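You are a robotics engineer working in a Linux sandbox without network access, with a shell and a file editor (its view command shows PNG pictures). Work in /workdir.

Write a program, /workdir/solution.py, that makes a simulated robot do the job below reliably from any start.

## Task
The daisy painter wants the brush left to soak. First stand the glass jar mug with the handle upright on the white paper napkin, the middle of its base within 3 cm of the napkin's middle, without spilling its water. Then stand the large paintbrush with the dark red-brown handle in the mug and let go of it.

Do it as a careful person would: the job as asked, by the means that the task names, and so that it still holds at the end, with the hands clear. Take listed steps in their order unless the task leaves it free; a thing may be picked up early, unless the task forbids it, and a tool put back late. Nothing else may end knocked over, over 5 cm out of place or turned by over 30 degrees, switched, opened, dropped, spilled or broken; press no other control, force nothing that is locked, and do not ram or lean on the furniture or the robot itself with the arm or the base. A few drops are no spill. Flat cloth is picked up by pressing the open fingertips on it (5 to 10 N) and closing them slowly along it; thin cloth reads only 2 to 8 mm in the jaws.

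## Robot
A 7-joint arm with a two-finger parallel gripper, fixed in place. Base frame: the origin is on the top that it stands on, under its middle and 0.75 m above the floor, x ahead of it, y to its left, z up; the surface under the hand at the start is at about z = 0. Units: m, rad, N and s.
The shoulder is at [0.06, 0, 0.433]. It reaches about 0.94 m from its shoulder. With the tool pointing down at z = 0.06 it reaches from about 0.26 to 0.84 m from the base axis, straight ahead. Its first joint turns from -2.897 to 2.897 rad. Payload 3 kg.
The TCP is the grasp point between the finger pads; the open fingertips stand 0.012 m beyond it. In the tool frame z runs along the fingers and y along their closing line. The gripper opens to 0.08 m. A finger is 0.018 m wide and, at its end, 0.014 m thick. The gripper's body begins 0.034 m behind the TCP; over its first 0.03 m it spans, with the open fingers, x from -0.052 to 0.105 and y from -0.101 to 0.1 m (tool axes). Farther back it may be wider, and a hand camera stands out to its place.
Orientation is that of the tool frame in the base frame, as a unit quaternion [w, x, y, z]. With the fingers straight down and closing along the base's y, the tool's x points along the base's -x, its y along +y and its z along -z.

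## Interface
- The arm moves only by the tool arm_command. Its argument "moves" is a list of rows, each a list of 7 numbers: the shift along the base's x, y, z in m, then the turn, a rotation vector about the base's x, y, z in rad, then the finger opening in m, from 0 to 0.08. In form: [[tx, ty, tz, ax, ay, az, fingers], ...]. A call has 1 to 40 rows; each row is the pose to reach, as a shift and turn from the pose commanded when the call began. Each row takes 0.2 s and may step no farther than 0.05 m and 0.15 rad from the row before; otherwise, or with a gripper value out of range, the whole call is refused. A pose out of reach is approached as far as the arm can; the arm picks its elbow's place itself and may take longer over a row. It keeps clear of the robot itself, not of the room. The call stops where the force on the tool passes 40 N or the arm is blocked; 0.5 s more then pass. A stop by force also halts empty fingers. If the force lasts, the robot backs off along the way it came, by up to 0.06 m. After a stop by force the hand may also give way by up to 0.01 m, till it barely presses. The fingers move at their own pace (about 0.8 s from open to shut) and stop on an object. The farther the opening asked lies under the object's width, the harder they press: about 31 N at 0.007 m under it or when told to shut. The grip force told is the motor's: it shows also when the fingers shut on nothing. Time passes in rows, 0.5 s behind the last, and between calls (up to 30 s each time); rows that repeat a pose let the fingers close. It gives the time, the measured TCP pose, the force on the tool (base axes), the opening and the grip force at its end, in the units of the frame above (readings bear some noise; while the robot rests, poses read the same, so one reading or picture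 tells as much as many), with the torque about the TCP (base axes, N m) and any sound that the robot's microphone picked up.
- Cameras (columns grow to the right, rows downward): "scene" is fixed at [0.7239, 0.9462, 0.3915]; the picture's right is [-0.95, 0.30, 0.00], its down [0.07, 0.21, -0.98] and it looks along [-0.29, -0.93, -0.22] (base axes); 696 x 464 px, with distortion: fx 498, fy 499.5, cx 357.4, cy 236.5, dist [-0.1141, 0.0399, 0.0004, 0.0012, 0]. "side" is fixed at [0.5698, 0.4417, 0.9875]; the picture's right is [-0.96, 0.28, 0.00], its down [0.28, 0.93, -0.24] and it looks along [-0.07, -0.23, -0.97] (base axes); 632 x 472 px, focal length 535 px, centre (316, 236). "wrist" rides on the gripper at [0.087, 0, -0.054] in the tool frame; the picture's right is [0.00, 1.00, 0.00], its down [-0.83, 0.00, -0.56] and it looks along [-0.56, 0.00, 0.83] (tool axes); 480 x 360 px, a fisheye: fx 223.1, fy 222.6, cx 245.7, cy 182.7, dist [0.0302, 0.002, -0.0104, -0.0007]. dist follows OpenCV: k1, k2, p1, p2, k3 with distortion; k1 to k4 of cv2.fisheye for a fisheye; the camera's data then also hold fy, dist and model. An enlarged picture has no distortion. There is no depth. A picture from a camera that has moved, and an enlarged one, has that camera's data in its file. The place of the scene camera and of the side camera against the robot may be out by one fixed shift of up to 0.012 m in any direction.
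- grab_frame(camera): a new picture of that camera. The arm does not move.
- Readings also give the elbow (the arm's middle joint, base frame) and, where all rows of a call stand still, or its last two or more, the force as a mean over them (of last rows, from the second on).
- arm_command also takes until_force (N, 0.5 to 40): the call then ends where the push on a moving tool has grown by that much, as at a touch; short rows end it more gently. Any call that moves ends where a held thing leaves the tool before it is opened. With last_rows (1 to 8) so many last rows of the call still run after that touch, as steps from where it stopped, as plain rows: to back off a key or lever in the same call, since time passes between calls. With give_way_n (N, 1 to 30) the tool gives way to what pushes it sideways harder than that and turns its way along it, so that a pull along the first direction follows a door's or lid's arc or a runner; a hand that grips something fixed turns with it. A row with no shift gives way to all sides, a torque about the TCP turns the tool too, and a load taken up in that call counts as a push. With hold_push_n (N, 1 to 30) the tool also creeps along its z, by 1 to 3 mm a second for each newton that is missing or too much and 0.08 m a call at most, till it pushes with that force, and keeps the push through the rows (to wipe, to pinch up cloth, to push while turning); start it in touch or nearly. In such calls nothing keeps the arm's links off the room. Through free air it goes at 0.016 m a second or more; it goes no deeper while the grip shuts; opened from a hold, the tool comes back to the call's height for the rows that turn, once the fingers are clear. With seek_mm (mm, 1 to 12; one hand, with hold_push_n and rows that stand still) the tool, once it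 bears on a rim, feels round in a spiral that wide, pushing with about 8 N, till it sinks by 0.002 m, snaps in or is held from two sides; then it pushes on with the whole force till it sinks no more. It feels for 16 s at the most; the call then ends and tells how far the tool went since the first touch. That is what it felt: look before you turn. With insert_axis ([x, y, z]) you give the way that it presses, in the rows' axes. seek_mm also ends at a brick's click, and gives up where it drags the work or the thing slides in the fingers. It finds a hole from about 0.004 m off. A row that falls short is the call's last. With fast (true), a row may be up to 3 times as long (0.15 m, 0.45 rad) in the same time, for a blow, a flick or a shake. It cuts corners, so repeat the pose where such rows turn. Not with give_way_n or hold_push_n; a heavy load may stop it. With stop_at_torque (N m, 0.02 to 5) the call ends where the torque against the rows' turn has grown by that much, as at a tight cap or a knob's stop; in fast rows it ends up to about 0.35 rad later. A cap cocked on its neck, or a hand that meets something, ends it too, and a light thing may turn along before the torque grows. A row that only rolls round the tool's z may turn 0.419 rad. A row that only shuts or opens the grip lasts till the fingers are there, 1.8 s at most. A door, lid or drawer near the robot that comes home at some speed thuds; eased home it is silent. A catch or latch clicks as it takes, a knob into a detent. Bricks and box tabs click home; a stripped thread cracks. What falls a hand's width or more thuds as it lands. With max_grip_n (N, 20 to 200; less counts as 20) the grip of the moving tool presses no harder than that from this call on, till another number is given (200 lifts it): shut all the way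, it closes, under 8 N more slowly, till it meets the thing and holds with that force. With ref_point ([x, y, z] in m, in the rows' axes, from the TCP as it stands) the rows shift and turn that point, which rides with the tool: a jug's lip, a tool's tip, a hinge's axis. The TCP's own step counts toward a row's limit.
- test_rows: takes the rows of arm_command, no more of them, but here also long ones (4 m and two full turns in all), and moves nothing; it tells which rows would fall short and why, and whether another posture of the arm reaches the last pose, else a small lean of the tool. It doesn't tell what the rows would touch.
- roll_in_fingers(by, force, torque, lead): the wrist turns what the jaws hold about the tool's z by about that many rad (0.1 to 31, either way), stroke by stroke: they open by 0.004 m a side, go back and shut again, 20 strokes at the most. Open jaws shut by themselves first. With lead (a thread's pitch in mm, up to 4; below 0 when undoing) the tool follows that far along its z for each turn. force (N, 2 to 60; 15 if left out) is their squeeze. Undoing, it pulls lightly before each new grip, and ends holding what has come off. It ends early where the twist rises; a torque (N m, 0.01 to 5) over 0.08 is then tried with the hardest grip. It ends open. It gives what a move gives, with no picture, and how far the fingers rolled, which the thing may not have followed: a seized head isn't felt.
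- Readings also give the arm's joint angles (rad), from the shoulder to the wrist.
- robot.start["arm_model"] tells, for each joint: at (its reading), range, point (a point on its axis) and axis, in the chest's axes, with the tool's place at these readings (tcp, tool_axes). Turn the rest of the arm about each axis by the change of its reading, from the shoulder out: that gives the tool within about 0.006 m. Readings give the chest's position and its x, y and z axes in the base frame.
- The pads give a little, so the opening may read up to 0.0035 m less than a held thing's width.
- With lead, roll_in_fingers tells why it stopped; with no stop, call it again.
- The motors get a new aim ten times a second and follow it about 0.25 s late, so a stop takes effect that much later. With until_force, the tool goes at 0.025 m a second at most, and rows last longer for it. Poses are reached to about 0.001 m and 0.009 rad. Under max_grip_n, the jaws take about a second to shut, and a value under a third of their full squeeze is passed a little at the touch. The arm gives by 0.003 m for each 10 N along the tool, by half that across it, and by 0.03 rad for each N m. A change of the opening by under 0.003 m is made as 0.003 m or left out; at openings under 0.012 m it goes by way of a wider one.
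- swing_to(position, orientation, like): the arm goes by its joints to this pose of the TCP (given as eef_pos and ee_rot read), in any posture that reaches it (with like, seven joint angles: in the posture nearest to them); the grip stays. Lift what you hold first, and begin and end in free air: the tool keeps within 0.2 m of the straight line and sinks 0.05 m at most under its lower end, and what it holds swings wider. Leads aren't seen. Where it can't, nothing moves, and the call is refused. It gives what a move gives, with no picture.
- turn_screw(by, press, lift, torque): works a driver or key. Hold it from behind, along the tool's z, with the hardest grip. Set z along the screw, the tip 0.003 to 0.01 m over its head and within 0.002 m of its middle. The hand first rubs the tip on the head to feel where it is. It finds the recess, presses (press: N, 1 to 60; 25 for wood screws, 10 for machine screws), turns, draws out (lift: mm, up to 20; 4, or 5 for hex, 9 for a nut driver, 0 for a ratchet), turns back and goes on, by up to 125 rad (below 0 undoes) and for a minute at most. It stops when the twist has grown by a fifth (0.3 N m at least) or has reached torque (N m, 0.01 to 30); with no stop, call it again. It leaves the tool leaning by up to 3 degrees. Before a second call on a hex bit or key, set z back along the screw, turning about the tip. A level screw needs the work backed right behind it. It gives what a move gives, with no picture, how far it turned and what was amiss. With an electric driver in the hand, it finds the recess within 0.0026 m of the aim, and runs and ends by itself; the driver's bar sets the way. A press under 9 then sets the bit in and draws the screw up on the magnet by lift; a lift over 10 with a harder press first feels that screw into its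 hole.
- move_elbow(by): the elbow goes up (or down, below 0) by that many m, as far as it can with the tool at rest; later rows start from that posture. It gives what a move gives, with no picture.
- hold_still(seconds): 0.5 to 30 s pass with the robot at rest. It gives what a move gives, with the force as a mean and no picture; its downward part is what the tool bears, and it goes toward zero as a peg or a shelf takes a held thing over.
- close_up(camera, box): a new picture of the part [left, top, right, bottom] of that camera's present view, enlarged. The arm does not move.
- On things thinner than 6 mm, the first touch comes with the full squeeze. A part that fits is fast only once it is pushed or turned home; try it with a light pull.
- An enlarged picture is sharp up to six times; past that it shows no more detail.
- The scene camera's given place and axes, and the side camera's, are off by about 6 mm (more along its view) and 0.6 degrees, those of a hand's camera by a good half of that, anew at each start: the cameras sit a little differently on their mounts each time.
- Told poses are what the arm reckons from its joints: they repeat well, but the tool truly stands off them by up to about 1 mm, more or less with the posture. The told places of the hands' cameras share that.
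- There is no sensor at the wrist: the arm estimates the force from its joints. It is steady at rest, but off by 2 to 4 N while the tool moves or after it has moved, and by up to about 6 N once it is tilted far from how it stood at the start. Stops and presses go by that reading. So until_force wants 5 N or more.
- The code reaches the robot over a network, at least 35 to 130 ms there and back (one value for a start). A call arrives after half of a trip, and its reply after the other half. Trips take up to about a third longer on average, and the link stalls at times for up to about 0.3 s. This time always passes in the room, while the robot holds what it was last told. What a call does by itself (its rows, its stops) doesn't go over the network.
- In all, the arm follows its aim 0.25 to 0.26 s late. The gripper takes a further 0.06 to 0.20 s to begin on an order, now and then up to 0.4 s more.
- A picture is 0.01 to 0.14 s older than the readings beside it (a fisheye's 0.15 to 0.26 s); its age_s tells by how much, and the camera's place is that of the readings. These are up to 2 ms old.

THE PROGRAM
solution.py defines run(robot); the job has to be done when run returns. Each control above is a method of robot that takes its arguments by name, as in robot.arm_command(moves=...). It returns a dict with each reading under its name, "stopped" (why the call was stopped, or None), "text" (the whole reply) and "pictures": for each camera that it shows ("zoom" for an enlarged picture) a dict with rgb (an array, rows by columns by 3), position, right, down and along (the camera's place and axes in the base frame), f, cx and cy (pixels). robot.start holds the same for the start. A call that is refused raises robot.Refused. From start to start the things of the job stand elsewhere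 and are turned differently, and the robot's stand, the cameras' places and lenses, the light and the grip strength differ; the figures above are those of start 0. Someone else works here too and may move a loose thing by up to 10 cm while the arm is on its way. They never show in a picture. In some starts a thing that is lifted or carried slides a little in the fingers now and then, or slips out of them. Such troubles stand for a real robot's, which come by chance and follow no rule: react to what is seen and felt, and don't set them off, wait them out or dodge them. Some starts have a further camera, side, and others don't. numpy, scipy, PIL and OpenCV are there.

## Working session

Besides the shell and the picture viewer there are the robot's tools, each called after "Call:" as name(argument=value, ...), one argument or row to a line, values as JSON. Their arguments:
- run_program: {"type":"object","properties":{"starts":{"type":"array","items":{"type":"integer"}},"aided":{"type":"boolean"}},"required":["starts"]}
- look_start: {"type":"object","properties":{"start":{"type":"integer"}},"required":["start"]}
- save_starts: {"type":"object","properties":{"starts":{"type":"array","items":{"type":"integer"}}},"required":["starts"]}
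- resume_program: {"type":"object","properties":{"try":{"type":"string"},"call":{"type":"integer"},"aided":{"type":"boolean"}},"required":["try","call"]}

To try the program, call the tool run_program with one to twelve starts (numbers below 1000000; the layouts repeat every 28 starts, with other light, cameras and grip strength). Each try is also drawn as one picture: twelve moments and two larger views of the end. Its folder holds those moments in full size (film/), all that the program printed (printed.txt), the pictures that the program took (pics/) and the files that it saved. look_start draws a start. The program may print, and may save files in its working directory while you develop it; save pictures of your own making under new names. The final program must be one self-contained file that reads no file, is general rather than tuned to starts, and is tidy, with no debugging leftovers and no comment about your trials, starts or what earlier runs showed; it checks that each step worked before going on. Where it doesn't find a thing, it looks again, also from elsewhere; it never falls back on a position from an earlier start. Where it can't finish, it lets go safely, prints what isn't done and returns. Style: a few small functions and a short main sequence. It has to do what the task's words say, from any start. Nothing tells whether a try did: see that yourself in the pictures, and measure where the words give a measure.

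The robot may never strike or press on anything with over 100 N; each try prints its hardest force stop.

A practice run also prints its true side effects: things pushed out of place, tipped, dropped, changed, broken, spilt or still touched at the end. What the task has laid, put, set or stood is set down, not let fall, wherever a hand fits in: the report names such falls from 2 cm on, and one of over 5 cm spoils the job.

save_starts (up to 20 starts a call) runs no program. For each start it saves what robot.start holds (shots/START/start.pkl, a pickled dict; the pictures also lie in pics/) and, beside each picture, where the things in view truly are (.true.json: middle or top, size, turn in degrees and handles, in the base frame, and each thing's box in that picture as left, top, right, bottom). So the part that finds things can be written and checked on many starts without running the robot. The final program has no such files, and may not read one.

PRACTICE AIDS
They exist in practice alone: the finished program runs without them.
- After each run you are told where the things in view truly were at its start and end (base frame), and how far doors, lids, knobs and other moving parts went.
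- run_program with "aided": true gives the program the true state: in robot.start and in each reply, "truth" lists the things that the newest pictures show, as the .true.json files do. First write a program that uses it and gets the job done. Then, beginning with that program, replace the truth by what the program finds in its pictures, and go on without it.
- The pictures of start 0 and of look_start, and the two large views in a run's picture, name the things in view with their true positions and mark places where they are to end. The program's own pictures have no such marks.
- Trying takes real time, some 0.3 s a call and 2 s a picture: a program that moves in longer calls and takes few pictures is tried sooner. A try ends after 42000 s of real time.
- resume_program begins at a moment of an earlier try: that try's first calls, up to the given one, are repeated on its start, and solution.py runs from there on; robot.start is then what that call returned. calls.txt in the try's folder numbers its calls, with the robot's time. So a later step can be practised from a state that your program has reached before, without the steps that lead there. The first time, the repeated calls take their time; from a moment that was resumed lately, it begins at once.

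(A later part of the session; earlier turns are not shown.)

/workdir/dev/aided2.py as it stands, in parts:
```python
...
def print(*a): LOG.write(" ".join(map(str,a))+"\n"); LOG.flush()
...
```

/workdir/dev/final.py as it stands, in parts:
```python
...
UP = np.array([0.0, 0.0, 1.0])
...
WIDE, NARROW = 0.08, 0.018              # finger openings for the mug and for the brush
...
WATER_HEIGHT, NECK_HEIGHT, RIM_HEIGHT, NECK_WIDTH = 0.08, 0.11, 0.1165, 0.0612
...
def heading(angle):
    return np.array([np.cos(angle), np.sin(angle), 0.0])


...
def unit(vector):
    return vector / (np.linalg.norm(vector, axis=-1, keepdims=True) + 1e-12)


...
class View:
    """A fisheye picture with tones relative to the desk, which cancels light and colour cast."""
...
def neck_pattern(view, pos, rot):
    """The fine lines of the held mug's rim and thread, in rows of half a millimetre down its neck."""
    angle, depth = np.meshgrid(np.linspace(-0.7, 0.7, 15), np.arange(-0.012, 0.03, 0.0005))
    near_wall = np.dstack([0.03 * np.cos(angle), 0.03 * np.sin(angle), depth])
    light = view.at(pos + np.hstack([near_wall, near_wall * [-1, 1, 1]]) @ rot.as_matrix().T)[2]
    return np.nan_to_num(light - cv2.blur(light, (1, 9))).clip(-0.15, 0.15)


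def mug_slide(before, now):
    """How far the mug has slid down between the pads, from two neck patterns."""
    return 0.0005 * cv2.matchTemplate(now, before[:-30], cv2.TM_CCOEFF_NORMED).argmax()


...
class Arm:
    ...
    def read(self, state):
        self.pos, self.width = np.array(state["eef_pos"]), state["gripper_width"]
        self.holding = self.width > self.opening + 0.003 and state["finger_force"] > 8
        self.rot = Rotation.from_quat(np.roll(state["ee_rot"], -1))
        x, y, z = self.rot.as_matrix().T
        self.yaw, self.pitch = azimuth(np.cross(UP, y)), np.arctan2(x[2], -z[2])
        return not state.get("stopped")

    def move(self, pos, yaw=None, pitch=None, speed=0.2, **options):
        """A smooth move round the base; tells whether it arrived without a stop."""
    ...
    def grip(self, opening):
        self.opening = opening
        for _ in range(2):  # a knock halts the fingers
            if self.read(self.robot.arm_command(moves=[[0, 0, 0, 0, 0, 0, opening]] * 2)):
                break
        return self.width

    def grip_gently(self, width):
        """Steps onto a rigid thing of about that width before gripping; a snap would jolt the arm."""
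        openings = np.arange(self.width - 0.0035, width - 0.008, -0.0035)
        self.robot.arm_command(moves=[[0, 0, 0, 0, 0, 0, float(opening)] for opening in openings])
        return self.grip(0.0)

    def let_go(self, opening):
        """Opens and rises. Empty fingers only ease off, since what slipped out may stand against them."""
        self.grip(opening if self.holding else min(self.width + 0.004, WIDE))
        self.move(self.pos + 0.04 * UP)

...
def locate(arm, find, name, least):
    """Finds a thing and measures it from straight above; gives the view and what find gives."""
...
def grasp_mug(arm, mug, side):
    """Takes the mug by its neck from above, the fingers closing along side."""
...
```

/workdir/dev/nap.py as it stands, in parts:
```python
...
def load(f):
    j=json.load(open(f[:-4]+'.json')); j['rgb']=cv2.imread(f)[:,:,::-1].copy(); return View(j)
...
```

Call:
run_program(
  starts=[112,113,86,71],
  aided=true,
)

```text
start 112: the program ran to its end; ended at 470 s after 368 calls; force stops 0; side effects: none; picture: runs/040_start112/film.png
truly, at the start (base frame, m): glass jar mug middle [0.57, 0.466, 0.059], turned -135.0 degrees; paper napkin middle [0.684, 0.112, 0.003], its own corners [[0.681, 0.175, 0.0], [0.68, 0.175, 0.001], [0.679, 0.17, 0.015], [0.685, 0.17, 0.012]], 24% lying open; large round paintbrush middle [0.417, 0.154, 0.005], turned 43.0 degrees; lid middle [0.665, -0.141, 0.063], turned -150.0 degrees; gamboge paint pan middle [0.481, 0.025, 0.007], turned -135.0 degrees; deep yellow paint pan middle [0.492, 0.036, 0.007], turned -135.0 degrees; yellow orange paint pan middle [0.466, 0.01, 0.007], turned -135.0 degrees; mid yellow paint pan middle [0.507, 0.051, 0.007], turned -135.0 degrees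; orange paint pan middle [0.454, -0.002, 0.007], turned -135.0 degrees; paint box lid middle [0.549, -0.032, 0.002], turned to 180.0 degrees (shut 0.0, open 180.0); lemon yellow paint pan middle [0.519, 0.063, 0.007], turned -135.0 degrees; madder paint pan middle [0.467, 0.039, 0.007], turned -135.0 degrees; carmine paint pan middle [0.478, 0.051, 0.007], turned -135.0 degrees; maroon paint pan middle [0.452, 0.024, 0.007], turned -134.0 degrees; crimson paint pan middle [0.493, 0.066, 0.007], turned -135.0 degrees; red orange paint pan middle [0.439, -0.017, 0.007], turned -136.0 degrees
truly, at the end (base frame, m): glass jar mug middle [0.578, 0.463, 0.059], turned -110.0 degrees; paper napkin middle [0.684, 0.112, 0.003], its own corners [[0.681, 0.175, 0.0], [0.68, 0.175, 0.001], [0.679, 0.17, 0.015], [0.685, 0.17, 0.012]], 24% lying open; large round paintbrush middle [0.417, 0.154, 0.005], turned 43.0 degrees; pencil middle [0.785, 0.431, 0.004], turned -53.0 degrees; eraser middle [0.802, 0.484, 0.006], turned -64.0 degrees; daisy painting middle [0.619, 0.237, 0.011], its own corners [[0.636, 0.362, 0.011], [0.495, 0.212, 0.011], [0.602, 0.112, 0.011], [0.742, 0.262, 0.011]], 100% lying open; sketchbook middle [0.617, 0.235, 0.007], turned -133.0 degrees; binder clip middle [0.886, 0.487, 0.005], turned -115.0 degrees; phone middle [0.792, 0.219, 0.005], turned -133.0 degrees; long sponge strip middle [0.523, 0.141, 0.007]; red ochre paint pan middle [0.49, 0.145, 0.007], turned -45.0 degrees; emerald paint pan middle [0.501, 0.133, 0.007], turned -45.0 degrees; ruler middle [0.898, 0.637, 0.002], turned -132.0 degrees; burnt sienna paint pan middle [0.475, 0.13, 0.007], turned -46.0 degrees; deep violet paint pan middle [0.517, 0.118, 0.007], turned -134.0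 degrees; pan tray middle [0.481, 0.124, 0.007], turned -45.0 degrees
truly, parts that move: paint box lid turns from 0 (shut) to 180 (open) degrees: 180 at the start, 180 to 180 on the way, 180 at the end
21.6 1L23/t0/y1 0L21/t0/y1 0L21/t0/y1 0L21/t0/y0 0L23/t0/y19 stops []

start 113: the program ran to its end; ended at 547 s after 368 calls; force stops 0; side effects: none; picture: runs/040_start113/film.png
truly, at the start (base frame, m): glass jar mug middle [0.409, 0.401, 0.059], turned -135.0 degrees; paper napkin middle [0.613, 0.041, 0.003], its own corners [[0.61, 0.104, 0.0], [0.609, 0.104, 0.001], [0.609, 0.099, 0.015], [0.615, 0.099, 0.012]], 24% lying open; large round paintbrush middle [0.347, 0.084, 0.005], turned 43.0 degrees; daisy painting middle [0.548, 0.167, 0.011], its own corners [[0.565, 0.291, 0.011], [0.425, 0.141, 0.011], [0.531, 0.042, 0.011], [0.672, 0.192, 0.011]], 100% lying open; sketchbook middle [0.546, 0.165, 0.007], turned -133.0 degrees; long sponge strip middle [0.453, 0.07, 0.007]; red ochre paint pan middle [0.419, 0.074, 0.007], turned -45.0 degrees; emerald paint pan middle [0.431, 0.062, 0.007], turned -45.0 degrees; burnt sienna paint pan middle [0.405, 0.06, 0.007], turned -46.0 degrees; deep violet paint pan middle [0.446, 0.047, 0.007], turned -134.0 degrees; viridian paint pan middle [0.416, 0.048, 0.007], turned -45.0 degrees; pan tray middle [0.41, 0.054, 0.007], turned -45.0 degrees; short sponge piece middle [0.483, 0.04, 0.007]; violet paint pan middle [0.435, 0.036, 0.007], turned -135.0 degrees; scarlet paint pan middle [0.461, 0.033, 0.007], turned -135.0 degrees; raw sienna paint pan middle [0.39, 0.045, 0.007], turned -46.0 degrees
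truly, at the end (base frame, m): glass jar mug middle [0.41, 0.402, 0.059], turned -141.0 degrees; paper napkin middle [0.613, 0.041, 0.003], its own corners [[0.61, 0.104, 0.0], [0.609, 0.104, 0.001], [0.609, 0.099, 0.015], [0.615, 0.099, 0.012]], 24% lying open; large round paintbrush middle [0.347, 0.084, 0.005], turned 43.0 degrees; daisy painting middle [0.548, 0.167, 0.011], its own corners [[0.565, 0.291, 0.011], [0.425, 0.141, 0.011], [0.531, 0.042, 0.011], [0.672, 0.192, 0.011]], 100% lying open; sketchbook middle [0.546, 0.165, 0.007], turned -133.0 degrees; pencil middle [0.714, 0.361, 0.004], turned -53.0 degrees; eraser middle [0.732, 0.413, 0.006], turned -64.0 degrees; red ochre paint pan middle [0.419, 0.074, 0.007], turned -45.0 degrees; long sponge strip middle [0.453, 0.07, 0.007]; emerald paint pan middle [0.431, 0.062, 0.007], turned -45.0 degrees; burnt sienna paint pan middle [0.405, 0.06, 0.007], turned -46.0 degrees; pan tray middle [0.41, 0.054, 0.007], turned -45.0 degrees; viridian paint pan middle [0.416, 0.048, 0.007], turned -45.0 degrees; deep violet paint pan middle [0.446, 0.047, 0.007], turned -134.0 degrees; raw sienna paint pan middle [0.39, 0.045, 0.007], turned -46.0 degrees; violet paint pan middle [0.435, 0.036, 0.007], turned -135.0 degrees
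20.1 0L22/t0/y-1 0L22/t0/y-1 0L22/t0/y0 0L22/t0/y1 stops []

start 86: the program ran to its end; ended at 484 s after 369 calls; force stops 6, the hardest at 46 N; side effects: none; picture: runs/040_start86/film.png
truly, at the start (base frame, m): glass jar mug middle [0.397, 0.067, 0.059], turned 0.0 degrees; paper napkin middle [0.437, 0.405, 0.003], its own corners [[0.395, 0.357, 0.0], [0.396, 0.357, 0.001], [0.4, 0.36, 0.015], [0.395, 0.365, 0.012]], 24% lying open; large round paintbrush middle [0.596, 0.186, 0.005], turned 178.0 degrees; red ochre paint pan middle [0.551, 0.244, 0.007], turned 90.0 degrees; daisy painting middle [0.395, 0.27, 0.011], its own corners [[0.294, 0.194, 0.011], [0.5, 0.2, 0.011], [0.495, 0.346, 0.011], [0.29, 0.339, 0.011]], 100% lying open; sketchbook middle [0.397, 0.27, 0.007], turned 2.0 degrees; burnt sienna paint pan middle [0.572, 0.244, 0.007], turned 89.0 degrees; emerald paint pan middle [0.551, 0.26, 0.007], turned 90.0 degrees; long sponge strip middle [0.53, 0.27, 0.007]; raw sienna paint pan middle [0.592, 0.244, 0.007], turned 89.0 degrees; pan tray middle [0.572, 0.252, 0.007], turned 90.0 degrees
truly, at the end (base frame, m): glass jar mug middle [0.389, 0.101, 0.059], turned -8.0 degrees; paper napkin middle [0.437, 0.405, 0.003], its own corners [[0.395, 0.357, 0.0], [0.396, 0.357, 0.001], [0.4, 0.36, 0.015], [0.395, 0.365, 0.012]], 24% lying open; large round paintbrush middle [0.596, 0.186, 0.005], turned 178.0 degrees; daisy painting middle [0.395, 0.27, 0.011], its own corners [[0.294, 0.194, 0.011], [0.5, 0.2, 0.011], [0.495, 0.346, 0.011], [0.29, 0.339, 0.011]], 100% lying open; sketchbook middle [0.397, 0.27, 0.007], turned 2.0 degrees; red ochre paint pan middle [0.551, 0.244, 0.007], turned 90.0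 degrees; long sponge strip middle [0.53, 0.27, 0.007]; emerald paint pan middle [0.551, 0.26, 0.007], turned 90.0 degrees; burnt sienna paint pan middle [0.572, 0.244, 0.007], turned 89.0 degrees; pan tray middle [0.572, 0.252, 0.007], turned 90.0 degrees; viridian paint pan middle [0.572, 0.26, 0.007], turned 90.0 degrees; deep violet paint pan middle [0.551, 0.282, 0.007], turned 1.0 degrees; raw sienna paint pan middle [0.592, 0.244, 0.007], turned 89.0 degrees; violet paint pan middle [0.567, 0.282, 0.007], turned 0.0 degrees; short sponge piece middle [0.53, 0.313, 0.007]; scarlet paint pan middle [0.551, 0.302, 0.007], turned 0.0 degrees
15.9 0L22/t0/y0 0L22/t0/y0 1L21/t0/y-1 1L21/t0/y-1 0s19/t0/y0 1L24/t0/y-9 stops ['d', 'd', 'd', 'd', 'd', 'c1']

start 71: the program ran to its end; ended at 461 s after 369 calls; force stops 2, the hardest at 40 N; side effects: none; picture: runs/040_start71/film.png
truly, at the start (base frame, m): glass jar mug middle [0.548, 0.055, 0.059], turned 0.0 degrees; paper napkin middle [0.387, 0.405, 0.003], its own corners [[0.345, 0.357, 0.0], [0.346, 0.357, 0.001], [0.35, 0.36, 0.015], [0.345, 0.365, 0.012]], 24% lying open; large round paintbrush middle [0.546, 0.186, 0.005], turned 178.0 degrees; red ochre paint pan middle [0.501, 0.244, 0.007], turned 90.0 degrees; long sponge strip middle [0.48, 0.27, 0.007]; emerald paint pan middle [0.501, 0.26, 0.007], turned 90.0 degrees; burnt sienna paint pan middle [0.522, 0.244, 0.007], turned 89.0 degrees; daisy painting middle [0.345, 0.27, 0.011], its own corners [[0.244, 0.194, 0.011], [0.45, 0.2, 0.011], [0.445, 0.346, 0.011], [0.24, 0.339, 0.011]], 100% lying open; pan tray middle [0.522, 0.252, 0.007], turned 90.0 degrees; sketchbook middle [0.347, 0.27, 0.007], turned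 2.0 degrees; viridian paint pan middle [0.522, 0.26, 0.007], turned 90.0 degrees; raw sienna paint pan middle [0.542, 0.244, 0.007], turned 89.0 degrees; deep violet paint pan middle [0.501, 0.282, 0.007], turned 1.0 degrees; deep green paint pan middle [0.542, 0.26, 0.007], turned 90.0 degrees; violet paint pan middle [0.517, 0.282, 0.007], turned 0.0 degrees; raw umber paint pan middle [0.565, 0.244, 0.007], turned 90.0 degrees
truly, at the end (base frame, m): glass jar mug middle [0.548, 0.053, 0.059], turned -4.0 degrees; paper napkin middle [0.387, 0.405, 0.003], its own corners [[0.345, 0.357, 0.0], [0.346, 0.357, 0.001], [0.35, 0.36, 0.015], [0.345, 0.365, 0.012]], 24% lying open; large round paintbrush middle [0.546, 0.186, 0.005], turned 178.0 degrees; burnt sienna paint pan middle [0.522, 0.244, 0.007], turned 89.0 degrees; raw sienna paint pan middle [0.542, 0.244, 0.007], turned 89.0 degrees; red ochre paint pan middle [0.501, 0.244, 0.007], turned 90.0 degrees; raw umber paint pan middle [0.565, 0.244, 0.007], turned 90.0 degrees; burnt umber paint pan middle [0.585, 0.244, 0.007], turned 91.0 degrees; pan tray middle [0.522, 0.252, 0.007], turned 90.0 degrees; sepia paint pan middle [0.605, 0.244, 0.007], turned 91.0 degrees; viridian paint pan middle [0.522, 0.26, 0.007], turned 90.0 degrees; deep green paint pan middle [0.542, 0.26, 0.007], turned 90.0 degrees; pan tray middle [0.585, 0.252, 0.007], turned 90.0 degrees; emerald paint pan middle [0.501, 0.26, 0.007], turned 90.0 degrees; sap green paint pan middle [0.565, 0.26, 0.007], turned 90.0 degrees; warm black paint pan middle [0.628, 0.244, 0.007], turned 91.0 degrees
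truly, parts that move: desk fan vanes turns from 0 (shut) to 180 (open) degrees: 0 at the start, 0 to 0 on the way, 0 at the end; desk fan speed dial turns from 0 (shut) to 120 (open) degrees: 0 at the start, 0 to 0 on the way, 0 at the end
26.9 1L22/t0/y0 1L22/t0/y0 1L22/t0/y0 1L23/t0/y0 1L22/t0/y0 1L22/t0/y0 0s16/t0/y0 0L21/t1/y-2 0L21/t0/y0 stops ['d', 'c0']
```

```bash
cd /workdir; python3 - <<'E'
s=open('dev/final.py').read()
old=s[s.index("    def grip_gently"):s.index("    def let_go")]
s=s.replace(old,'''    def grip_gently(self, width):
        """Steps onto a rigid thing and holds just under its width, since snapping fingers jolt it."""
        openings = np.linspace(WIDE, width - 0.005, 8)[1:].tolist()
        self.robot.arm_command(moves=[[0, 0, 0, 0, 0, 0, opening] for opening in openings])
        return self.grip(openings[-1])

''')
s=s.replace("np.arange(-0.012, 0.03, 0.0005))","np.arange(-0.012, 0.036, 0.0005))").replace("before[:-30]","before[:-42]")
open('dev/final.py','w').write(s)
E
cat > dev/probe.py <<'E'

import pickle
def run(robot):
    class P:
        start = robot.start
        def arm_command(self, **k): self.r = robot.arm_command(**k); return self.r
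        def grab_frame(self, **k): self.g = robot.grab_frame(**k); return self.g
    p = P(); arm = Arm(p); log = []
    def true():
        m = [t for t in p.g["truth"] if "jar mug" in t["name"]][0]
        return np.array(m["centre"]) - 0.0165 * heading(np.radians(m["yaw"])), m
    def look(tag):
        v = arm.look(); log.append((tag, p.g["pictures"]["wrist"], v.position, arm.pos, arm.rot.as_matrix(), arm.pos[2] - 0.11 - true()[1]["foot_top_z"][0], arm.width))
    _, napkin = locate(arm, find_napkin, "napkin", 0.55); _, mug = locate(arm, find_mug, "mug", 0.45)
    side = unit(mug - napkin); grasp_mug(arm, mug, side); look("ref")
    for up in (0, 0.005, 0.009, 0.013, 0.016, 0.018):
        if up: arm.grip(WIDE); arm.move(mug + (0.11 + up) * UP, speed=0.05); arm.grip_gently(NECK_WIDTH)
        if not arm.holding: print("no hold", up); break
        spots = list(np.linspace(mug, napkin + 0.125 * side, 4)) if up < 0.017 else [mug, mug - 0.04 * side]
        for spot in spots:
            arm.move(spot + (0.132 + up) * UP, speed=0.05); look("c")
            if not arm.holding: print("lost", up); break
        if not arm.holding: break
        arm.move(mug + (0.132 + up) * UP, speed=0.05); arm.move(mug + (0.11 + up) * UP, speed=0.03)
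    arm.let_go(WIDE)
    pickle.dump(log, open("slides.pkl", "wb"))
E
cat dev/final.py dev/probe.py > solution.py
```

```text
(no output)
```

Call:
run_program(
  starts=[116,119,120],
  aided=true,
)

```text
start 116: the program ran to its end; ended at 189 s after 103 calls; force stops 0; side effects: none; picture: runs/041_start116/film.png
truly, at the start (base frame, m): glass jar mug middle [0.622, 0.041, 0.059], turned 0.0 degrees; paper napkin middle [0.437, 0.405, 0.003], its own corners [[0.395, 0.357, 0.0], [0.396, 0.357, 0.001], [0.4, 0.36, 0.015], [0.395, 0.365, 0.012]], 24% lying open; large round paintbrush middle [0.596, 0.186, 0.005], turned 178.0 degrees
truly, at the end (base frame, m): glass jar mug middle [0.622, 0.042, 0.059], turned 0.0 degrees; paper napkin middle [0.437, 0.405, 0.003], its own corners [[0.395, 0.357, 0.0], [0.396, 0.357, 0.001], [0.4, 0.36, 0.015], [0.395, 0.365, 0.012]], 24% lying open; large round paintbrush middle [0.596, 0.186, 0.005], turned 178.0 degrees; raw umber paint pan middle [0.615, 0.244, 0.007], turned 90.0 degrees; raw sienna paint pan middle [0.592, 0.244, 0.007], turned 89.0 degrees; burnt umber paint pan middle [0.635, 0.244, 0.007], turned 91.0 degrees; burnt sienna paint pan middle [0.572, 0.244, 0.007], turned 89.0 degrees; sepia paint pan middle [0.655, 0.244, 0.007], turned 91.0 degrees; red ochre paint pan middle [0.551, 0.244, 0.007], turned 90.0 degrees; pan tray middle [0.635, 0.252, 0.007], turned 90.0 degrees; warm black paint pan middle [0.678, 0.244, 0.007], turned 91.0 degrees; pan tray middle [0.572, 0.252, 0.007], turned 90.0 degrees; sap green paint pan middle [0.615, 0.26, 0.007], turned 90.0 degrees; deep green paint pan middle [0.592, 0.26, 0.007], turned 90.0 degrees; pine green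 paint pan middle [0.635, 0.26, 0.007], turned 89.0 degrees; viridian paint pan middle [0.572, 0.26, 0.007], turned 90.0 degrees
truly, parts that move: window handle turns from 0 (shut) to 90 (open) degrees: 0 at the start, 0 to 0 on the way, 0 at the end; desk fan vanes turns from 0 (shut) to 180 (open) degrees: 0 at the start, 0 to 0 on the way, 0 at the end; desk fan speed dial turns from 0 (shut) to 120 (open) degrees: 0 at the start, 0 to 0 on the way, 0 at the end

start 119: the program ran to its end; ended at 140 s after 67 calls; force stops 0; side effects: none; picture: runs/041_start119/film.png
truly, at the start (base frame, m): glass jar mug middle [0.243, 0.355, 0.059], turned -135.0 degrees; paper napkin middle [0.684, 0.112, 0.003], its own corners [[0.681, 0.175, 0.0], [0.68, 0.175, 0.001], [0.679, 0.17, 0.015], [0.685, 0.17, 0.012]], 24% lying open; large round paintbrush middle [0.417, 0.154, 0.005], turned 43.0 degrees; red ochre paint pan middle [0.49, 0.145, 0.007], turned -45.0 degrees; burnt sienna paint pan middle [0.475, 0.13, 0.007], turned -46.0 degrees; daisy painting middle [0.619, 0.237, 0.011], its own corners [[0.636, 0.362, 0.011], [0.495, 0.212, 0.011], [0.602, 0.112, 0.011], [0.742, 0.262, 0.011]], 100% lying open; emerald paint pan middle [0.501, 0.133, 0.007], turned -45.0 degrees; raw sienna paint pan middle [0.461, 0.116, 0.007], turned -46.0 degrees; pan tray middle [0.481, 0.124, 0.007], turned -45.0 degrees; long sponge strip middle [0.523, 0.141, 0.007]; sketchbook middle [0.617, 0.235, 0.007], turned -133.0 degrees; viridian paint pan middle [0.487, 0.119, 0.007], turned -45.0 degrees; raw umber paint pan middle [0.445, 0.1, 0.007], turned -45.0 degrees; deep green paint pan middle [0.473, 0.104, 0.007], turned -45.0 degrees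; deep violet paint pan middle [0.517, 0.118, 0.007], turned -134.0 degrees; burnt umber paint pan middle [0.431, 0.085, 0.007], turned -44.0 degrees
truly, at the end (base frame, m): glass jar mug middle [0.422, 0.294, 0.059], turned -133.0 degrees; paper napkin middle [0.684, 0.112, 0.003], its own corners [[0.681, 0.175, 0.0], [0.68, 0.175, 0.001], [0.679, 0.17, 0.015], [0.685, 0.17, 0.012]], 24% lying open; large round paintbrush middle [0.417, 0.154, 0.005], turned 43.0 degrees; red ochre paint pan middle [0.49, 0.145, 0.007], turned -45.0 degrees; burnt sienna paint pan middle [0.475, 0.13, 0.007], turned -46.0 degrees; raw sienna paint pan middle [0.461, 0.116, 0.007], turned -46.0 degrees; raw umber paint pan middle [0.445, 0.1, 0.007], turned -45.0 degrees; burnt umber paint pan middle [0.431, 0.085, 0.007], turned -44.0 degrees; pan tray middle [0.481, 0.124, 0.007], turned -45.0 degrees; sepia paint pan middle [0.416, 0.071, 0.007], turned -44.0 degrees; emerald paint pan middle [0.501, 0.133, 0.007], turned -45.0 degrees; viridian paint pan middle [0.487, 0.119, 0.007], turned -45.0 degrees; pan tray middle [0.436, 0.08, 0.007], turned -45.0 degrees; deep green paint pan middle [0.473, 0.104, 0.007], turned -45.0 degrees; sap green paint pan middle [0.457, 0.088, 0.007], turned -45.0 degrees; warm black paint pan middle [0.4, 0.055, 0.007], turned -44.0 degrees
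no hold 0.013

start 120: the program ran to its end; ended at 40 s after 23 calls; force stops 0; side effects: none; picture: runs/041_start120/film.png
truly, at the start (base frame, m): glass jar mug middle [0.351, 0.376, 0.059], turned 45.0 degrees; paper napkin middle [0.023, 0.596, 0.003], its own corners [[0.027, 0.532, 0.0], [0.027, 0.532, 0.001], [0.028, 0.537, 0.015], [0.022, 0.538, 0.012]], 24% lying open; large round paintbrush middle [0.29, 0.553, 0.005], turned -137.0 degrees
truly, at the end (base frame, m): glass jar mug middle [0.352, 0.378, 0.059], turned 44.0 degrees; paper napkin middle [0.023, 0.596, 0.003], its own corners [[0.027, 0.532, 0.0], [0.027, 0.532, 0.001], [0.028, 0.537, 0.015], [0.022, 0.538, 0.012]], 24% lying open; large round paintbrush middle [0.29, 0.553, 0.005], turned -137.0 degrees; red ochre paint pan middle [0.217, 0.563, 0.007], turned 135.0 degrees; burnt sienna paint pan middle [0.232, 0.577, 0.007], turned 134.0 degrees; raw sienna paint pan middle [0.246, 0.591, 0.007], turned 134.0 degrees; pan tray middle [0.226, 0.583, 0.007], turned 135.0 degrees; emerald paint pan middle [0.206, 0.574, 0.007], turned 135.0 degrees; viridian paint pan middle [0.22, 0.588, 0.007], turned 135.0 degrees; raw umber paint pan middle [0.262, 0.607, 0.007], turned 135.0 degrees; long sponge strip middle [0.184, 0.566, 0.007]; deep green paint pan middle [0.235, 0.603, 0.007], turned 135.0 degrees; burnt umber paint pan middle [0.277, 0.622, 0.007], turned 136.0 degrees; sap green paint pan middle [0.251, 0.619, 0.007], turned 135.0 degrees; deep violet paint pan middle [0.19, 0.589, 0.007], turned 46.0 degrees; daisy painting middle [0.088, 0.47, 0.011], its own corners [[0.071, 0.345, 0.011], [0.212, 0.495, 0.011], [0.105, 0.595, 0.011],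 [-0.035, 0.445, 0.011]], 100% lying open
truly, parts that move: window handle turns from 0 (shut) to 90 (open) degrees: 0 at the start, 0 to 0 on the way, 0 at the end
lost 0
```

```bash
cd /workdir; cp dev/final.py solution.py; cat > dev/slides.py <<'E'
import sys,pickle,numpy as np,glob
sys.path.insert(0,'dev')
from final import *
for f in sorted(glob.glob('runs/041_*/slides.pkl')):
    L=pickle.load(open(f,'rb')); out=[]
    for tag,cam,p,pos,rot,sl,w in L:
        v=View(cam); v.position=p; rot=Rotation.from_matrix(rot); pat=neck_pattern(v,pos,rot)
        if tag=='ref': ref=pat; continue
        m=cv2.matchTemplate(pat,ref[:-42],cv2.TM_CCOEFF_NORMED)
        out.append(f'{sl*1000:.0f}>{mug_slide(ref,pat)*1000:.1f}({m.max():.2f},w{w*1e4:.0f})')
    print(f,*out)
E
python3 dev/slides.py; sed -n '/^def carry_mug/,/^def stand_mug/p' dev/final.py
```

```text
runs/041_start116/slides.pkl 1>0.5(0.76,w616) 1>0.0(0.65,w616) 0>0.0(0.59,w616) 0>0.0(0.56,w616) 5>5.0(0.49,w616) 5>4.5(0.44,w616) 5>4.5(0.35,w616) 6>4.5(0.36,w616) 9>8.0(0.53,w614) 9>8.5(0.53,w614) 9>8.5(0.38,w614) 8>8.5(0.42,w614) 14>13.5(0.50,w614) 14>13.0(0.43,w614) 14>13.5(0.36,w614) 14>13.5(0.45,w614) 17>16.0(0.48,w614) 16>15.5(0.45,w614) 17>16.0(0.32,w614) 17>16.0(0.33,w614) 17>16.5(0.49,w612) 17>16.5(0.42,w612)
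runs/041_start119/slides.pkl 1>0.0(0.89,w608) 2>1.5(0.59,w605) 2>1.5(0.59,w605) 2>1.0(0.40,w605) 3>2.5(0.64,w605) 4>2.5(0.60,w605) 3>2.0(0.66,w605) 4>2.5(0.44,w605) 5>4.5(0.60,w605) 6>5.0(0.62,w605) 5>5.0(0.60,w605) 6>5.0(0.46,w605)
runs/041_start120/slides.pkl 21>21.0(0.52,w565)
def carry_mug(arm, napkin, side):
    """Carries the mug slowly and just clear of the flat things, so that a slip does not spill it."""
    origin, neck = arm.pos, neck_pattern(arm.look(), arm.pos, arm.rot)

    def carry(point, lift):
        for spot in np.linspace(arm.pos, point, int(distance(arm.pos, point) / 0.07) + 2)[1:]:
            height = origin[2] + lift + mug_slide(neck, neck_pattern(arm.look(), arm.pos, arm.rot))
            if not (arm.move(spot * LEVEL + height * UP, speed=0.04) and arm.holding):
                return False
        return True

    if carry(origin, 0.022) and carry(napkin + 0.125 * side, 0.022):
        score, napkin = find_napkin(arm.look(), napkin, 0.2)
        if score > SURE:
            arm.last_seen[find_napkin] = napkin
        carry(napkin if score > SURE else origin, 0.026)
    arm.set_down(NECK_HEIGHT - 0.008, WIDE)
    arm.last_seen[find_mug] = arm.pos * LEVEL


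def stand_mug_on_napkin(arm):
```

```bash
cd /workdir && cat -n dev/final.py | sed -n 1,320p
```

```text
     1	"""Stands the jar mug on the napkin, then stands the large paintbrush in the mug.
     2	
     3	Everything is found with the wrist camera. Lengths are in metres, angles in radians.
     4	"""
     5	import cv2
     6	import numpy as np
     7	from scipy.spatial.transform import Rotation
     8	
     9	UP = np.array([0.0, 0.0, 1.0])
    10	LEVEL = np.array([1.0, 1.0, 0.0])
    11	
    12	WIDE, NARROW = 0.08, 0.018              # finger openings for the mug and for the brush
    13	PADS = np.array([0.009, 0.0, 0.0024])   # middle of the pads' camera side, tool frame
    14	PAD_SPAN = 0.0982                       # between the pads' outer edges when wide open
    15	NEAREST = 0.37                          # the hand can't rise or sink closer to the base
    16	SAFE_HEIGHT = 0.26                      # of the hand when it crosses the desk
    17	CLOSE_VIEW = 0.37                       # height of the camera when it measures a thing
    18	SWEEPS = [(0.48, 0.52, (0.0, 0.6, 1.2)),                # the camera's reach, height and directions;
    19	          (0.40, 0.52, (-0.3, 0.3, 0.9, 1.3)),          # far to the sides it stays above tall things
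    20	          (0.42, 0.68, (-1.4, -0.7, 0.0, 0.7, 1.4, 2.1))]
    21	
    22	WATER_HEIGHT, NECK_HEIGHT, RIM_HEIGHT, NECK_WIDTH = 0.08, 0.11, 0.1165, 0.0612
    23	BRUSH_LENGTH, HANDLE_LENGTH, BRUSH_RADIUS = 0.2275, 0.172, 0.005
    24	PINCH_AT, GRIP_AT = 0.017, 0.072        # from the end of the handle
    25	GRIP_DEPTH = 0.007                      # of the held handle's axis, along the fingers
    26	SURE = 0.62                             # score at which a thing counts as found
    27	TRIES = 12
    28	
    29	
    30	class Unfinished(Exception):
    31	    """The job can't be completed."""
    32	
    33	
    34	# Geometry
    35	
    36	def heading(angle):
    37	    return np.array([np.cos(angle), np.sin(angle), 0.0])
    38	
    39	
    40	def azimuth(vector):
    41	    return np.arctan2(vector[1], vector[0])
    42	
    43	
    44	def wrap(angle):
    45	    return (angle + np.pi) % (2 * np.pi) - np.pi
    46	
    47	
    48	def unit(vector):
    49	    return vector / (np.linalg.norm(vector, axis=-1, keepdims=True) + 1e-12)
    50	
    51	
    52	def distance(a, b=0.0):
    53	    """Horizontal distance, from the base if only one point is given."""
    54	    return np.linalg.norm((a - b) * LEVEL, axis=-1)
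    55	
    56	
    57	def outside(point, height):
    58	    """The point at that height, moved out to where the hand can rise and sink."""
    59	    return max(distance(point), NEAREST) * heading(azimuth(point)) + height * UP
    60	
    61	
    62	def tool_rotation(yaw, pitch):
    63	    """Fingers down with the camera side towards yaw; pitch raises the camera side."""
    64	    return Rotation.from_euler("ZXY", [yaw, np.pi, pitch])
    65	
    66	
    67	def wrist_turn(point, yaw):
    68	    """How far the wrist stands from the middle of its range for this place and yaw."""
    69	    return wrap(yaw - azimuth(point) - 1.25 * np.pi)
    70	
    71	
    72	def mesh(half, step):
    73	    ticks = np.arange(-round(half / step), round(half / step) + 1) * step
    74	    return np.meshgrid(ticks, ticks, indexing="ij")
    75	
    76	
    77	def level_grid(centre, half, step):
    78	    x, y = mesh(half, step)
    79	    return centre + np.dstack([x, y, 0 * x])
    80	
    81	
    82	# Pictures
    83	
    84	def tones(rgb):
    85	    """Redness, yellowness and lightness on a log scale."""
    86	    red, green, blue = np.moveaxis(np.log(rgb.astype(np.float32) + 4), -1, 0)
    87	    return np.dstack([red - green, green - blue, green])
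    88	
    89	
    90	def desk_tone(rgb):
    91	    """The commonest warm tone in the picture."""
    92	    pixels = tones(cv2.blur(rgb, (5, 5)))[::3, ::3].reshape(-1, 3)
    93	    warm = (pixels[:, 0] > 0.02) & (pixels[:, 1] > 0.22) & (pixels[:, 2] > 3.5)
    94	    pixels = pixels[warm] if warm.any() else pixels
    95	    tone = np.median(pixels, axis=0)
    96	    for _ in range(5):
    97	        spread = np.abs((pixels - tone) / [0.04, 0.08, 0.6]).max(axis=1)
    98	        tone = np.median(pixels[spread <= max(1, spread.min())], axis=0)
    99	    return tone
   100	
   101	
   102	class View:
   103	    """A fisheye picture with tones relative to the desk, which cancels light and colour cast."""
   104	
   105	    def __init__(self, camera):
   106	        self.camera, self.position = camera, np.array(camera["position"])
   107	        self.tones = tones(camera["rgb"]) - desk_tone(camera["rgb"])
   108	
   109	    def at(self, points):
   110	        """The three tones seen at a 2-D array of points; NaN outside the picture."""
   111	        camera = self.camera
   112	        axes = np.c_[camera["right"], camera["down"], camera["along"]]
   113	        x, y, z = np.moveaxis((points - self.position) @ axes, -1, 0)
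   114	        off_axis = np.hypot(x, y) + 1e-9
   115	        angle = np.arctan2(off_axis, z)
   116	        scale = angle * np.polyval([*camera["dist"][::-1], 1], angle ** 2) / off_axis
   117	        column = np.float32(np.where(angle < 1.05, camera["f"] * scale * x + camera["cx"], -9))
   118	        row = np.float32(camera["fy"] * scale * y + camera["cy"])
   119	        seen = cv2.remap(self.tones, column, row, cv2.INTER_LINEAR, borderValue=(np.nan,) * 3)
   120	        return np.moveaxis(seen, -1, 0)
   121	
   122	
   123	def near(value, wanted, spread):
   124	    return np.exp(-0.5 * ((value - wanted) / spread) ** 2)
   125	
   126	
   127	def contrast(layer, inside, around, other_layer=None):
   128	    """Everywhere: the mean of a layer under one mask, less its (or another's) mean under a second."""
   129	    def mean(values, mask):
   130	        return cv2.filter2D(np.float32(np.nan_to_num(values)), -1, np.float32(mask / mask.sum()),
   131	                            borderType=cv2.BORDER_CONSTANT)
   132	    return mean(layer, inside) - mean(layer if other_layer is None else other_layer, around)
   133	
   134	
   135	def peak(score, points):
   136	    index = np.unravel_index(score.argmax(), score.shape)
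   137	    return score[index], points[index]
   138	
   139	
   140	def best(candidates):
   141	    return max(candidates, key=lambda candidate: candidate[0])
   142	
   143	
   144	def camera_shift(view, pos, rot):
   145	    """The camera's mounting error in the tool frame, from where the open finger pads appear."""
   146	    u, v = mesh(0.01, 0.00025)
   147	    pad = (u < 0) & (u > -0.003) & (abs(v) < 0.0066)
   148	    border = (abs(u) < 0.003) & (abs(v) < 0.009) & ~pad
   149	    u, v = mesh(0.02, 0.00025)
   150	    edges = []
   151	    for side in (-1, 1):
   152	        points = PADS + np.dstack([0 * u, side * (PAD_SPAN / 2 + u), v])
   153	        score = contrast(view.at(pos + points @ rot.as_matrix().T)[2], border, pad)
   154	        edges.append(peak(score * (np.maximum(abs(u), abs(v)) < 0.01), points)[1])
   155	    told = rot.inv().apply(view.position - pos)
   156	    return PADS - PAD_SPAN / (edges[1] - edges[0])[1] * (np.mean(edges, axis=0) - told) - told
   157	
   158	
   159	# Finding things. Each find_ function searches a square of the desk round centre
   160	# and gives a score of up to about 1 and a place.
   161	
   162	def find_napkin(view, centre, half):
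   163	    """A cream square with little that is pale around it."""
   164	    points = level_grid(centre * LEVEL + 0.004 * UP, half, 0.003)
   165	    red, yellow, light = view.at(points)
   166	    cream = near(red, -0.15, 0.05) * near(yellow, -0.23, 0.08) * (light > 0.15)
   167	    pale = (yellow < -0.12) & (light > 0.1)
   168	    x, y = mesh(0.08, 0.003)
   169	    squares = [np.maximum(abs(x * c + y * s), abs(y * c - x * s))
   170	               for c, s, _ in map(heading, np.arange(8) * np.pi / 16)]
   171	    return best(peak(contrast(cream, square < 0.042, abs(square - 0.0515) < 0.0045, pale), points * LEVEL)
   172	                for square in squares)
   173	
   174	
   175	def find_mug(view, centre, half):
   176	    """The disc of murky green painting water."""
   177	    points = level_grid(centre * LEVEL + WATER_HEIGHT * UP, half, 0.002)
   178	    red, yellow, light = view.at(points)
   179	    murky = (np.clip((0.5 * yellow - red - 0.02) / 0.08, 0, 1)
   180	             * (abs(red + 0.17) < 0.12) * (yellow > -0.15) * (light > -0.45))
   181	    radius = np.hypot(*mesh(0.05, 0.002))
   182	    return peak(contrast(murky, radius < 0.028, abs(radius - 0.045) < 0.005), points * LEVEL)
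   183	
   184	
   185	def find_handle(view, centre, half):
   186	    """A long, thin, dark red line; its direction comes as a third value."""
   187	    points = level_grid(centre * LEVEL + BRUSH_RADIUS * UP, half, 0.002)
   188	    paint = dark_red(view, points)
   189	    x, y = mesh(HANDLE_LENGTH / 2, 0.002)
   190	    lines = []
   191	    for way in map(heading, np.arange(60) * np.pi / 60):
   192	        within = abs(x * way[0] + y * way[1]) < HANDLE_LENGTH / 2
   193	        across = abs(y * way[0] - x * way[1])
   194	        score = contrast(paint, within & (across < 0.0035), within & (abs(across - 0.011) < 0.002))
   195	        lines.append((*peak(score, points), way))
   196	    return best(lines)
   197	
   198	
   199	def dark_red(view, points):
   200	    red, yellow, light = view.at(points)
   201	    return np.nan_to_num(np.clip((red - 0.5 * yellow - 0.04) / 0.12, 0, 1)
   202	                         * np.clip((-light - red - 0.15) / 0.3, 0, 1))
   203	
   204	
   205	def mug_still_at(view, mug):
   206	    score, place = find_mug(view, mug, 0.16)
   207	    return score > 0.4 and distance(place, mug) < 0.014
   208	
   209	
   210	def neck_pattern(view, pos, rot):
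   211	    """The fine lines of the held mug's rim and thread, in rows of half a millimetre down its neck."""
   212	    angle, depth = np.meshgrid(np.linspace(-0.7, 0.7, 15), np.arange(-0.012, 0.036, 0.0005))
   213	    near_wall = np.dstack([0.03 * np.cos(angle), 0.03 * np.sin(angle), depth])
   214	    light = view.at(pos + np.hstack([near_wall, near_wall * [-1, 1, 1]]) @ rot.as_matrix().T)[2]
   215	    return np.nan_to_num(light - cv2.blur(light, (1, 9))).clip(-0.15, 0.15)
   216	
   217	
   218	def mug_slide(before, now):
   219	    """How far the mug has slid down between the pads, from two neck patterns."""
   220	    return 0.0005 * cv2.matchTemplate(now, before[:-42], cv2.TM_CCOEFF_NORMED).argmax()
   221	
   222	
   223	def stands_on_paper(view, mug):
   224	    """White paper shines through all of the water."""
   225	    red, _, light = view.at(level_grid(mug + WATER_HEIGHT * UP, 0.016, 0.002))
   226	    return np.mean((red < -0.145) | (light > 0.03)) > 0.85
   227	
   228	
   229	def handle_score(view, ends, ways, length):
   230	    """How well the outline of the handle's first part matches, for each of many poses."""
   231	    def paint(along, aside):
   232	        axis = ends[:, None] + along[:, None] * ways[:, None]
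   233	        return dark_red(view, axis + np.reshape(aside, (-1, 1)) * np.cross(UP, ways)[:, None]).mean(axis=1)
   234	    along, cap = np.linspace(0.003, length, 30), np.linspace(0, 0.006, 12)
   235	    radius = np.interp(along, [0, 0.02, 0.06, 0.12], [0.0032, 0.0037, 0.0043, 0.0052])
   236	    sides = [paint(along, k * radius) - paint(along, (k + np.sign(k)) * radius)
   237	             for k in (-0.95, -0.75, -0.5, 0.5, 0.75, 0.95)]
   238	    caps = [paint(cap, aside) - paint(-cap, aside) for aside in (-0.002, 0.0, 0.002)]
   239	    return 0.7 * np.mean(sides, axis=0) + 0.3 * np.mean(caps, axis=0)
   240	
   241	
   242	def fit_handle(view, end, way, length):
   243	    """Refines a guess of the lying handle's end and direction; gives score, end and direction."""
   244	    random, pair = np.random.default_rng(0), np.array([end, end + length * way])
   245	    for spread in 0.005 * 0.7 ** np.arange(8):
   246	        pairs = pair + random.normal(0, spread, (300, 2, 3)) * LEVEL
   247	        score = handle_score(view, pairs[:, 0], unit(pairs[:, 1] - pairs[:, 0]), length)
   248	        pair = pairs[np.argsort(score)[-10:]].mean(axis=0)
   249	    return score.max(), pair[0], unit(pair[1] - pair[0])
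   250	
   251	
   252	def brush_pose(view, middle, line):
   253	    """The handle's end and the direction to the bristles, which follow a bright ferrule."""
   254	    poses = []
   255	    for way in (line, -line):
   256	        score, end, way = fit_handle(view, middle - HANDLE_LENGTH / 2 * way, way, 0.16)
   257	        along = HANDLE_LENGTH + np.linspace([0.004, 0.032], [0.026, 0.045], 10).T
   258	        ferrule, bristles = np.nan_to_num(view.at(end + along[..., None] * way)[2]).clip(-1, 0).mean(axis=1)
   259	        poses.append((score + 0.4 * (ferrule - bristles), end, way))
   260	    return best(poses)[1:]
   261	
   262	
   263	def bare_desk(view, spot, way, side):
   264	    """Whether there is room for a finger on that side of the handle."""
   265	    along, aside = np.meshgrid(np.linspace(-0.012, 0.012, 12), np.linspace(0.012, 0.028, 12))
   266	    red, yellow, _ = view.at(spot + along[..., None] * way + aside[..., None] * side)
   267	    return np.mean((abs(red) < 0.1) & (abs(yellow) < 0.17)) > 0.8
   268	
   269	
   270	def brush_swing(view, pos, rot):
   271	    """How far the bristle end hangs down between the pads: the handle then looks wider."""
   272	    step, true_width = 0.0001, 0.0068
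   273	    along, aside = np.meshgrid(np.linspace(0.033, 0.049, 30), np.arange(-90, 91) * step)
   274	    strip = np.dstack([along, aside, 0 * along + GRIP_DEPTH]) @ rot.as_matrix().T
   275	    red, yellow, light = view.at(pos + strip).mean(axis=2)
   276	    profile = red - 0.5 * yellow - 0.25 * light
   277	    left, _, right = np.split(profile[8:] - profile[:-8], [71, 101])
   278	    if not min(left.max(), -right.min()) > 0.12:
   279	        return np.inf
   280	    nearness = true_width / ((101 + right.argmin() - left.argmax()) * step)
   281	    x, _, z = rot.inv().apply(view.position - pos)
   282	    return np.arctan2((GRIP_DEPTH - z) * (1 - nearness), x + nearness * (along.mean() - x))
   283	
   284	
   285	def brush_has_slid(view, pos, rot, pitch):
   286	    """Whether the handle stands out less from the pads than when it was gripped at that pitch."""
   287	    along, aside = np.meshgrid(np.arange(0.04, 0.085, 0.0002), np.linspace(-0.003, 0.003, 13))
   288	    strip = np.dstack([along * np.cos(pitch), aside, GRIP_DEPTH + along * np.sin(pitch)])
   289	    paint = dark_red(view, pos + strip @ rot.as_matrix().T).mean(axis=0)
   290	    return along[0, np.cumsum(paint - 0.5 * paint[:50].mean()).argmax()] < GRIP_AT - 0.005
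   291	
   292	
   293	def handle_in_mug(view, mug):
   294	    """Whether a dark red handle leans out over the mug's rim."""
   295	    rise = np.linspace(0.015, 0.08, 20)[:, None]
   296	    lines = [mug + RIM_HEIGHT * UP + 0.022 * way + rise * (UP + lean * way)
   297	             for way in map(heading, np.arange(72) * np.pi / 36) for lean in (0.2, 0.3, 0.4, 0.5)]
   298	    return dark_red(view, np.array(lines)).mean(axis=1).max() > 0.7
   299	
   300	
   301	# The arm
   302	
   303	class Arm:
   304	    def __init__(self, robot):
   305	        self.robot, self.opening = robot, WIDE
   306	        self.read(robot.start)
   307	        start = View(robot.start["pictures"]["wrist"])
   308	        self.camera = self.rot.inv().apply(start.position - self.pos)
   309	        self.shifts = [camera_shift(start, self.pos, self.rot)]
   310	        self.last_seen = {}
   311	
   312	    def read(self, state):
   313	        self.pos, self.width = np.array(state["eef_pos"]), state["gripper_width"]
   314	        self.holding = self.width > self.opening + 0.003 and state["finger_force"] > 8
   315	        self.rot = Rotation.from_quat(np.roll(state["ee_rot"], -1))
   316	        x, y, z = self.rot.as_matrix().T
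   317	        self.yaw, self.pitch = azimuth(np.cross(UP, y)), np.arctan2(x[2], -z[2])
   318	        return not state.get("stopped")
   319	
   320	    def move(self, pos, yaw=None, pitch=None, speed=0.2, **options):
```

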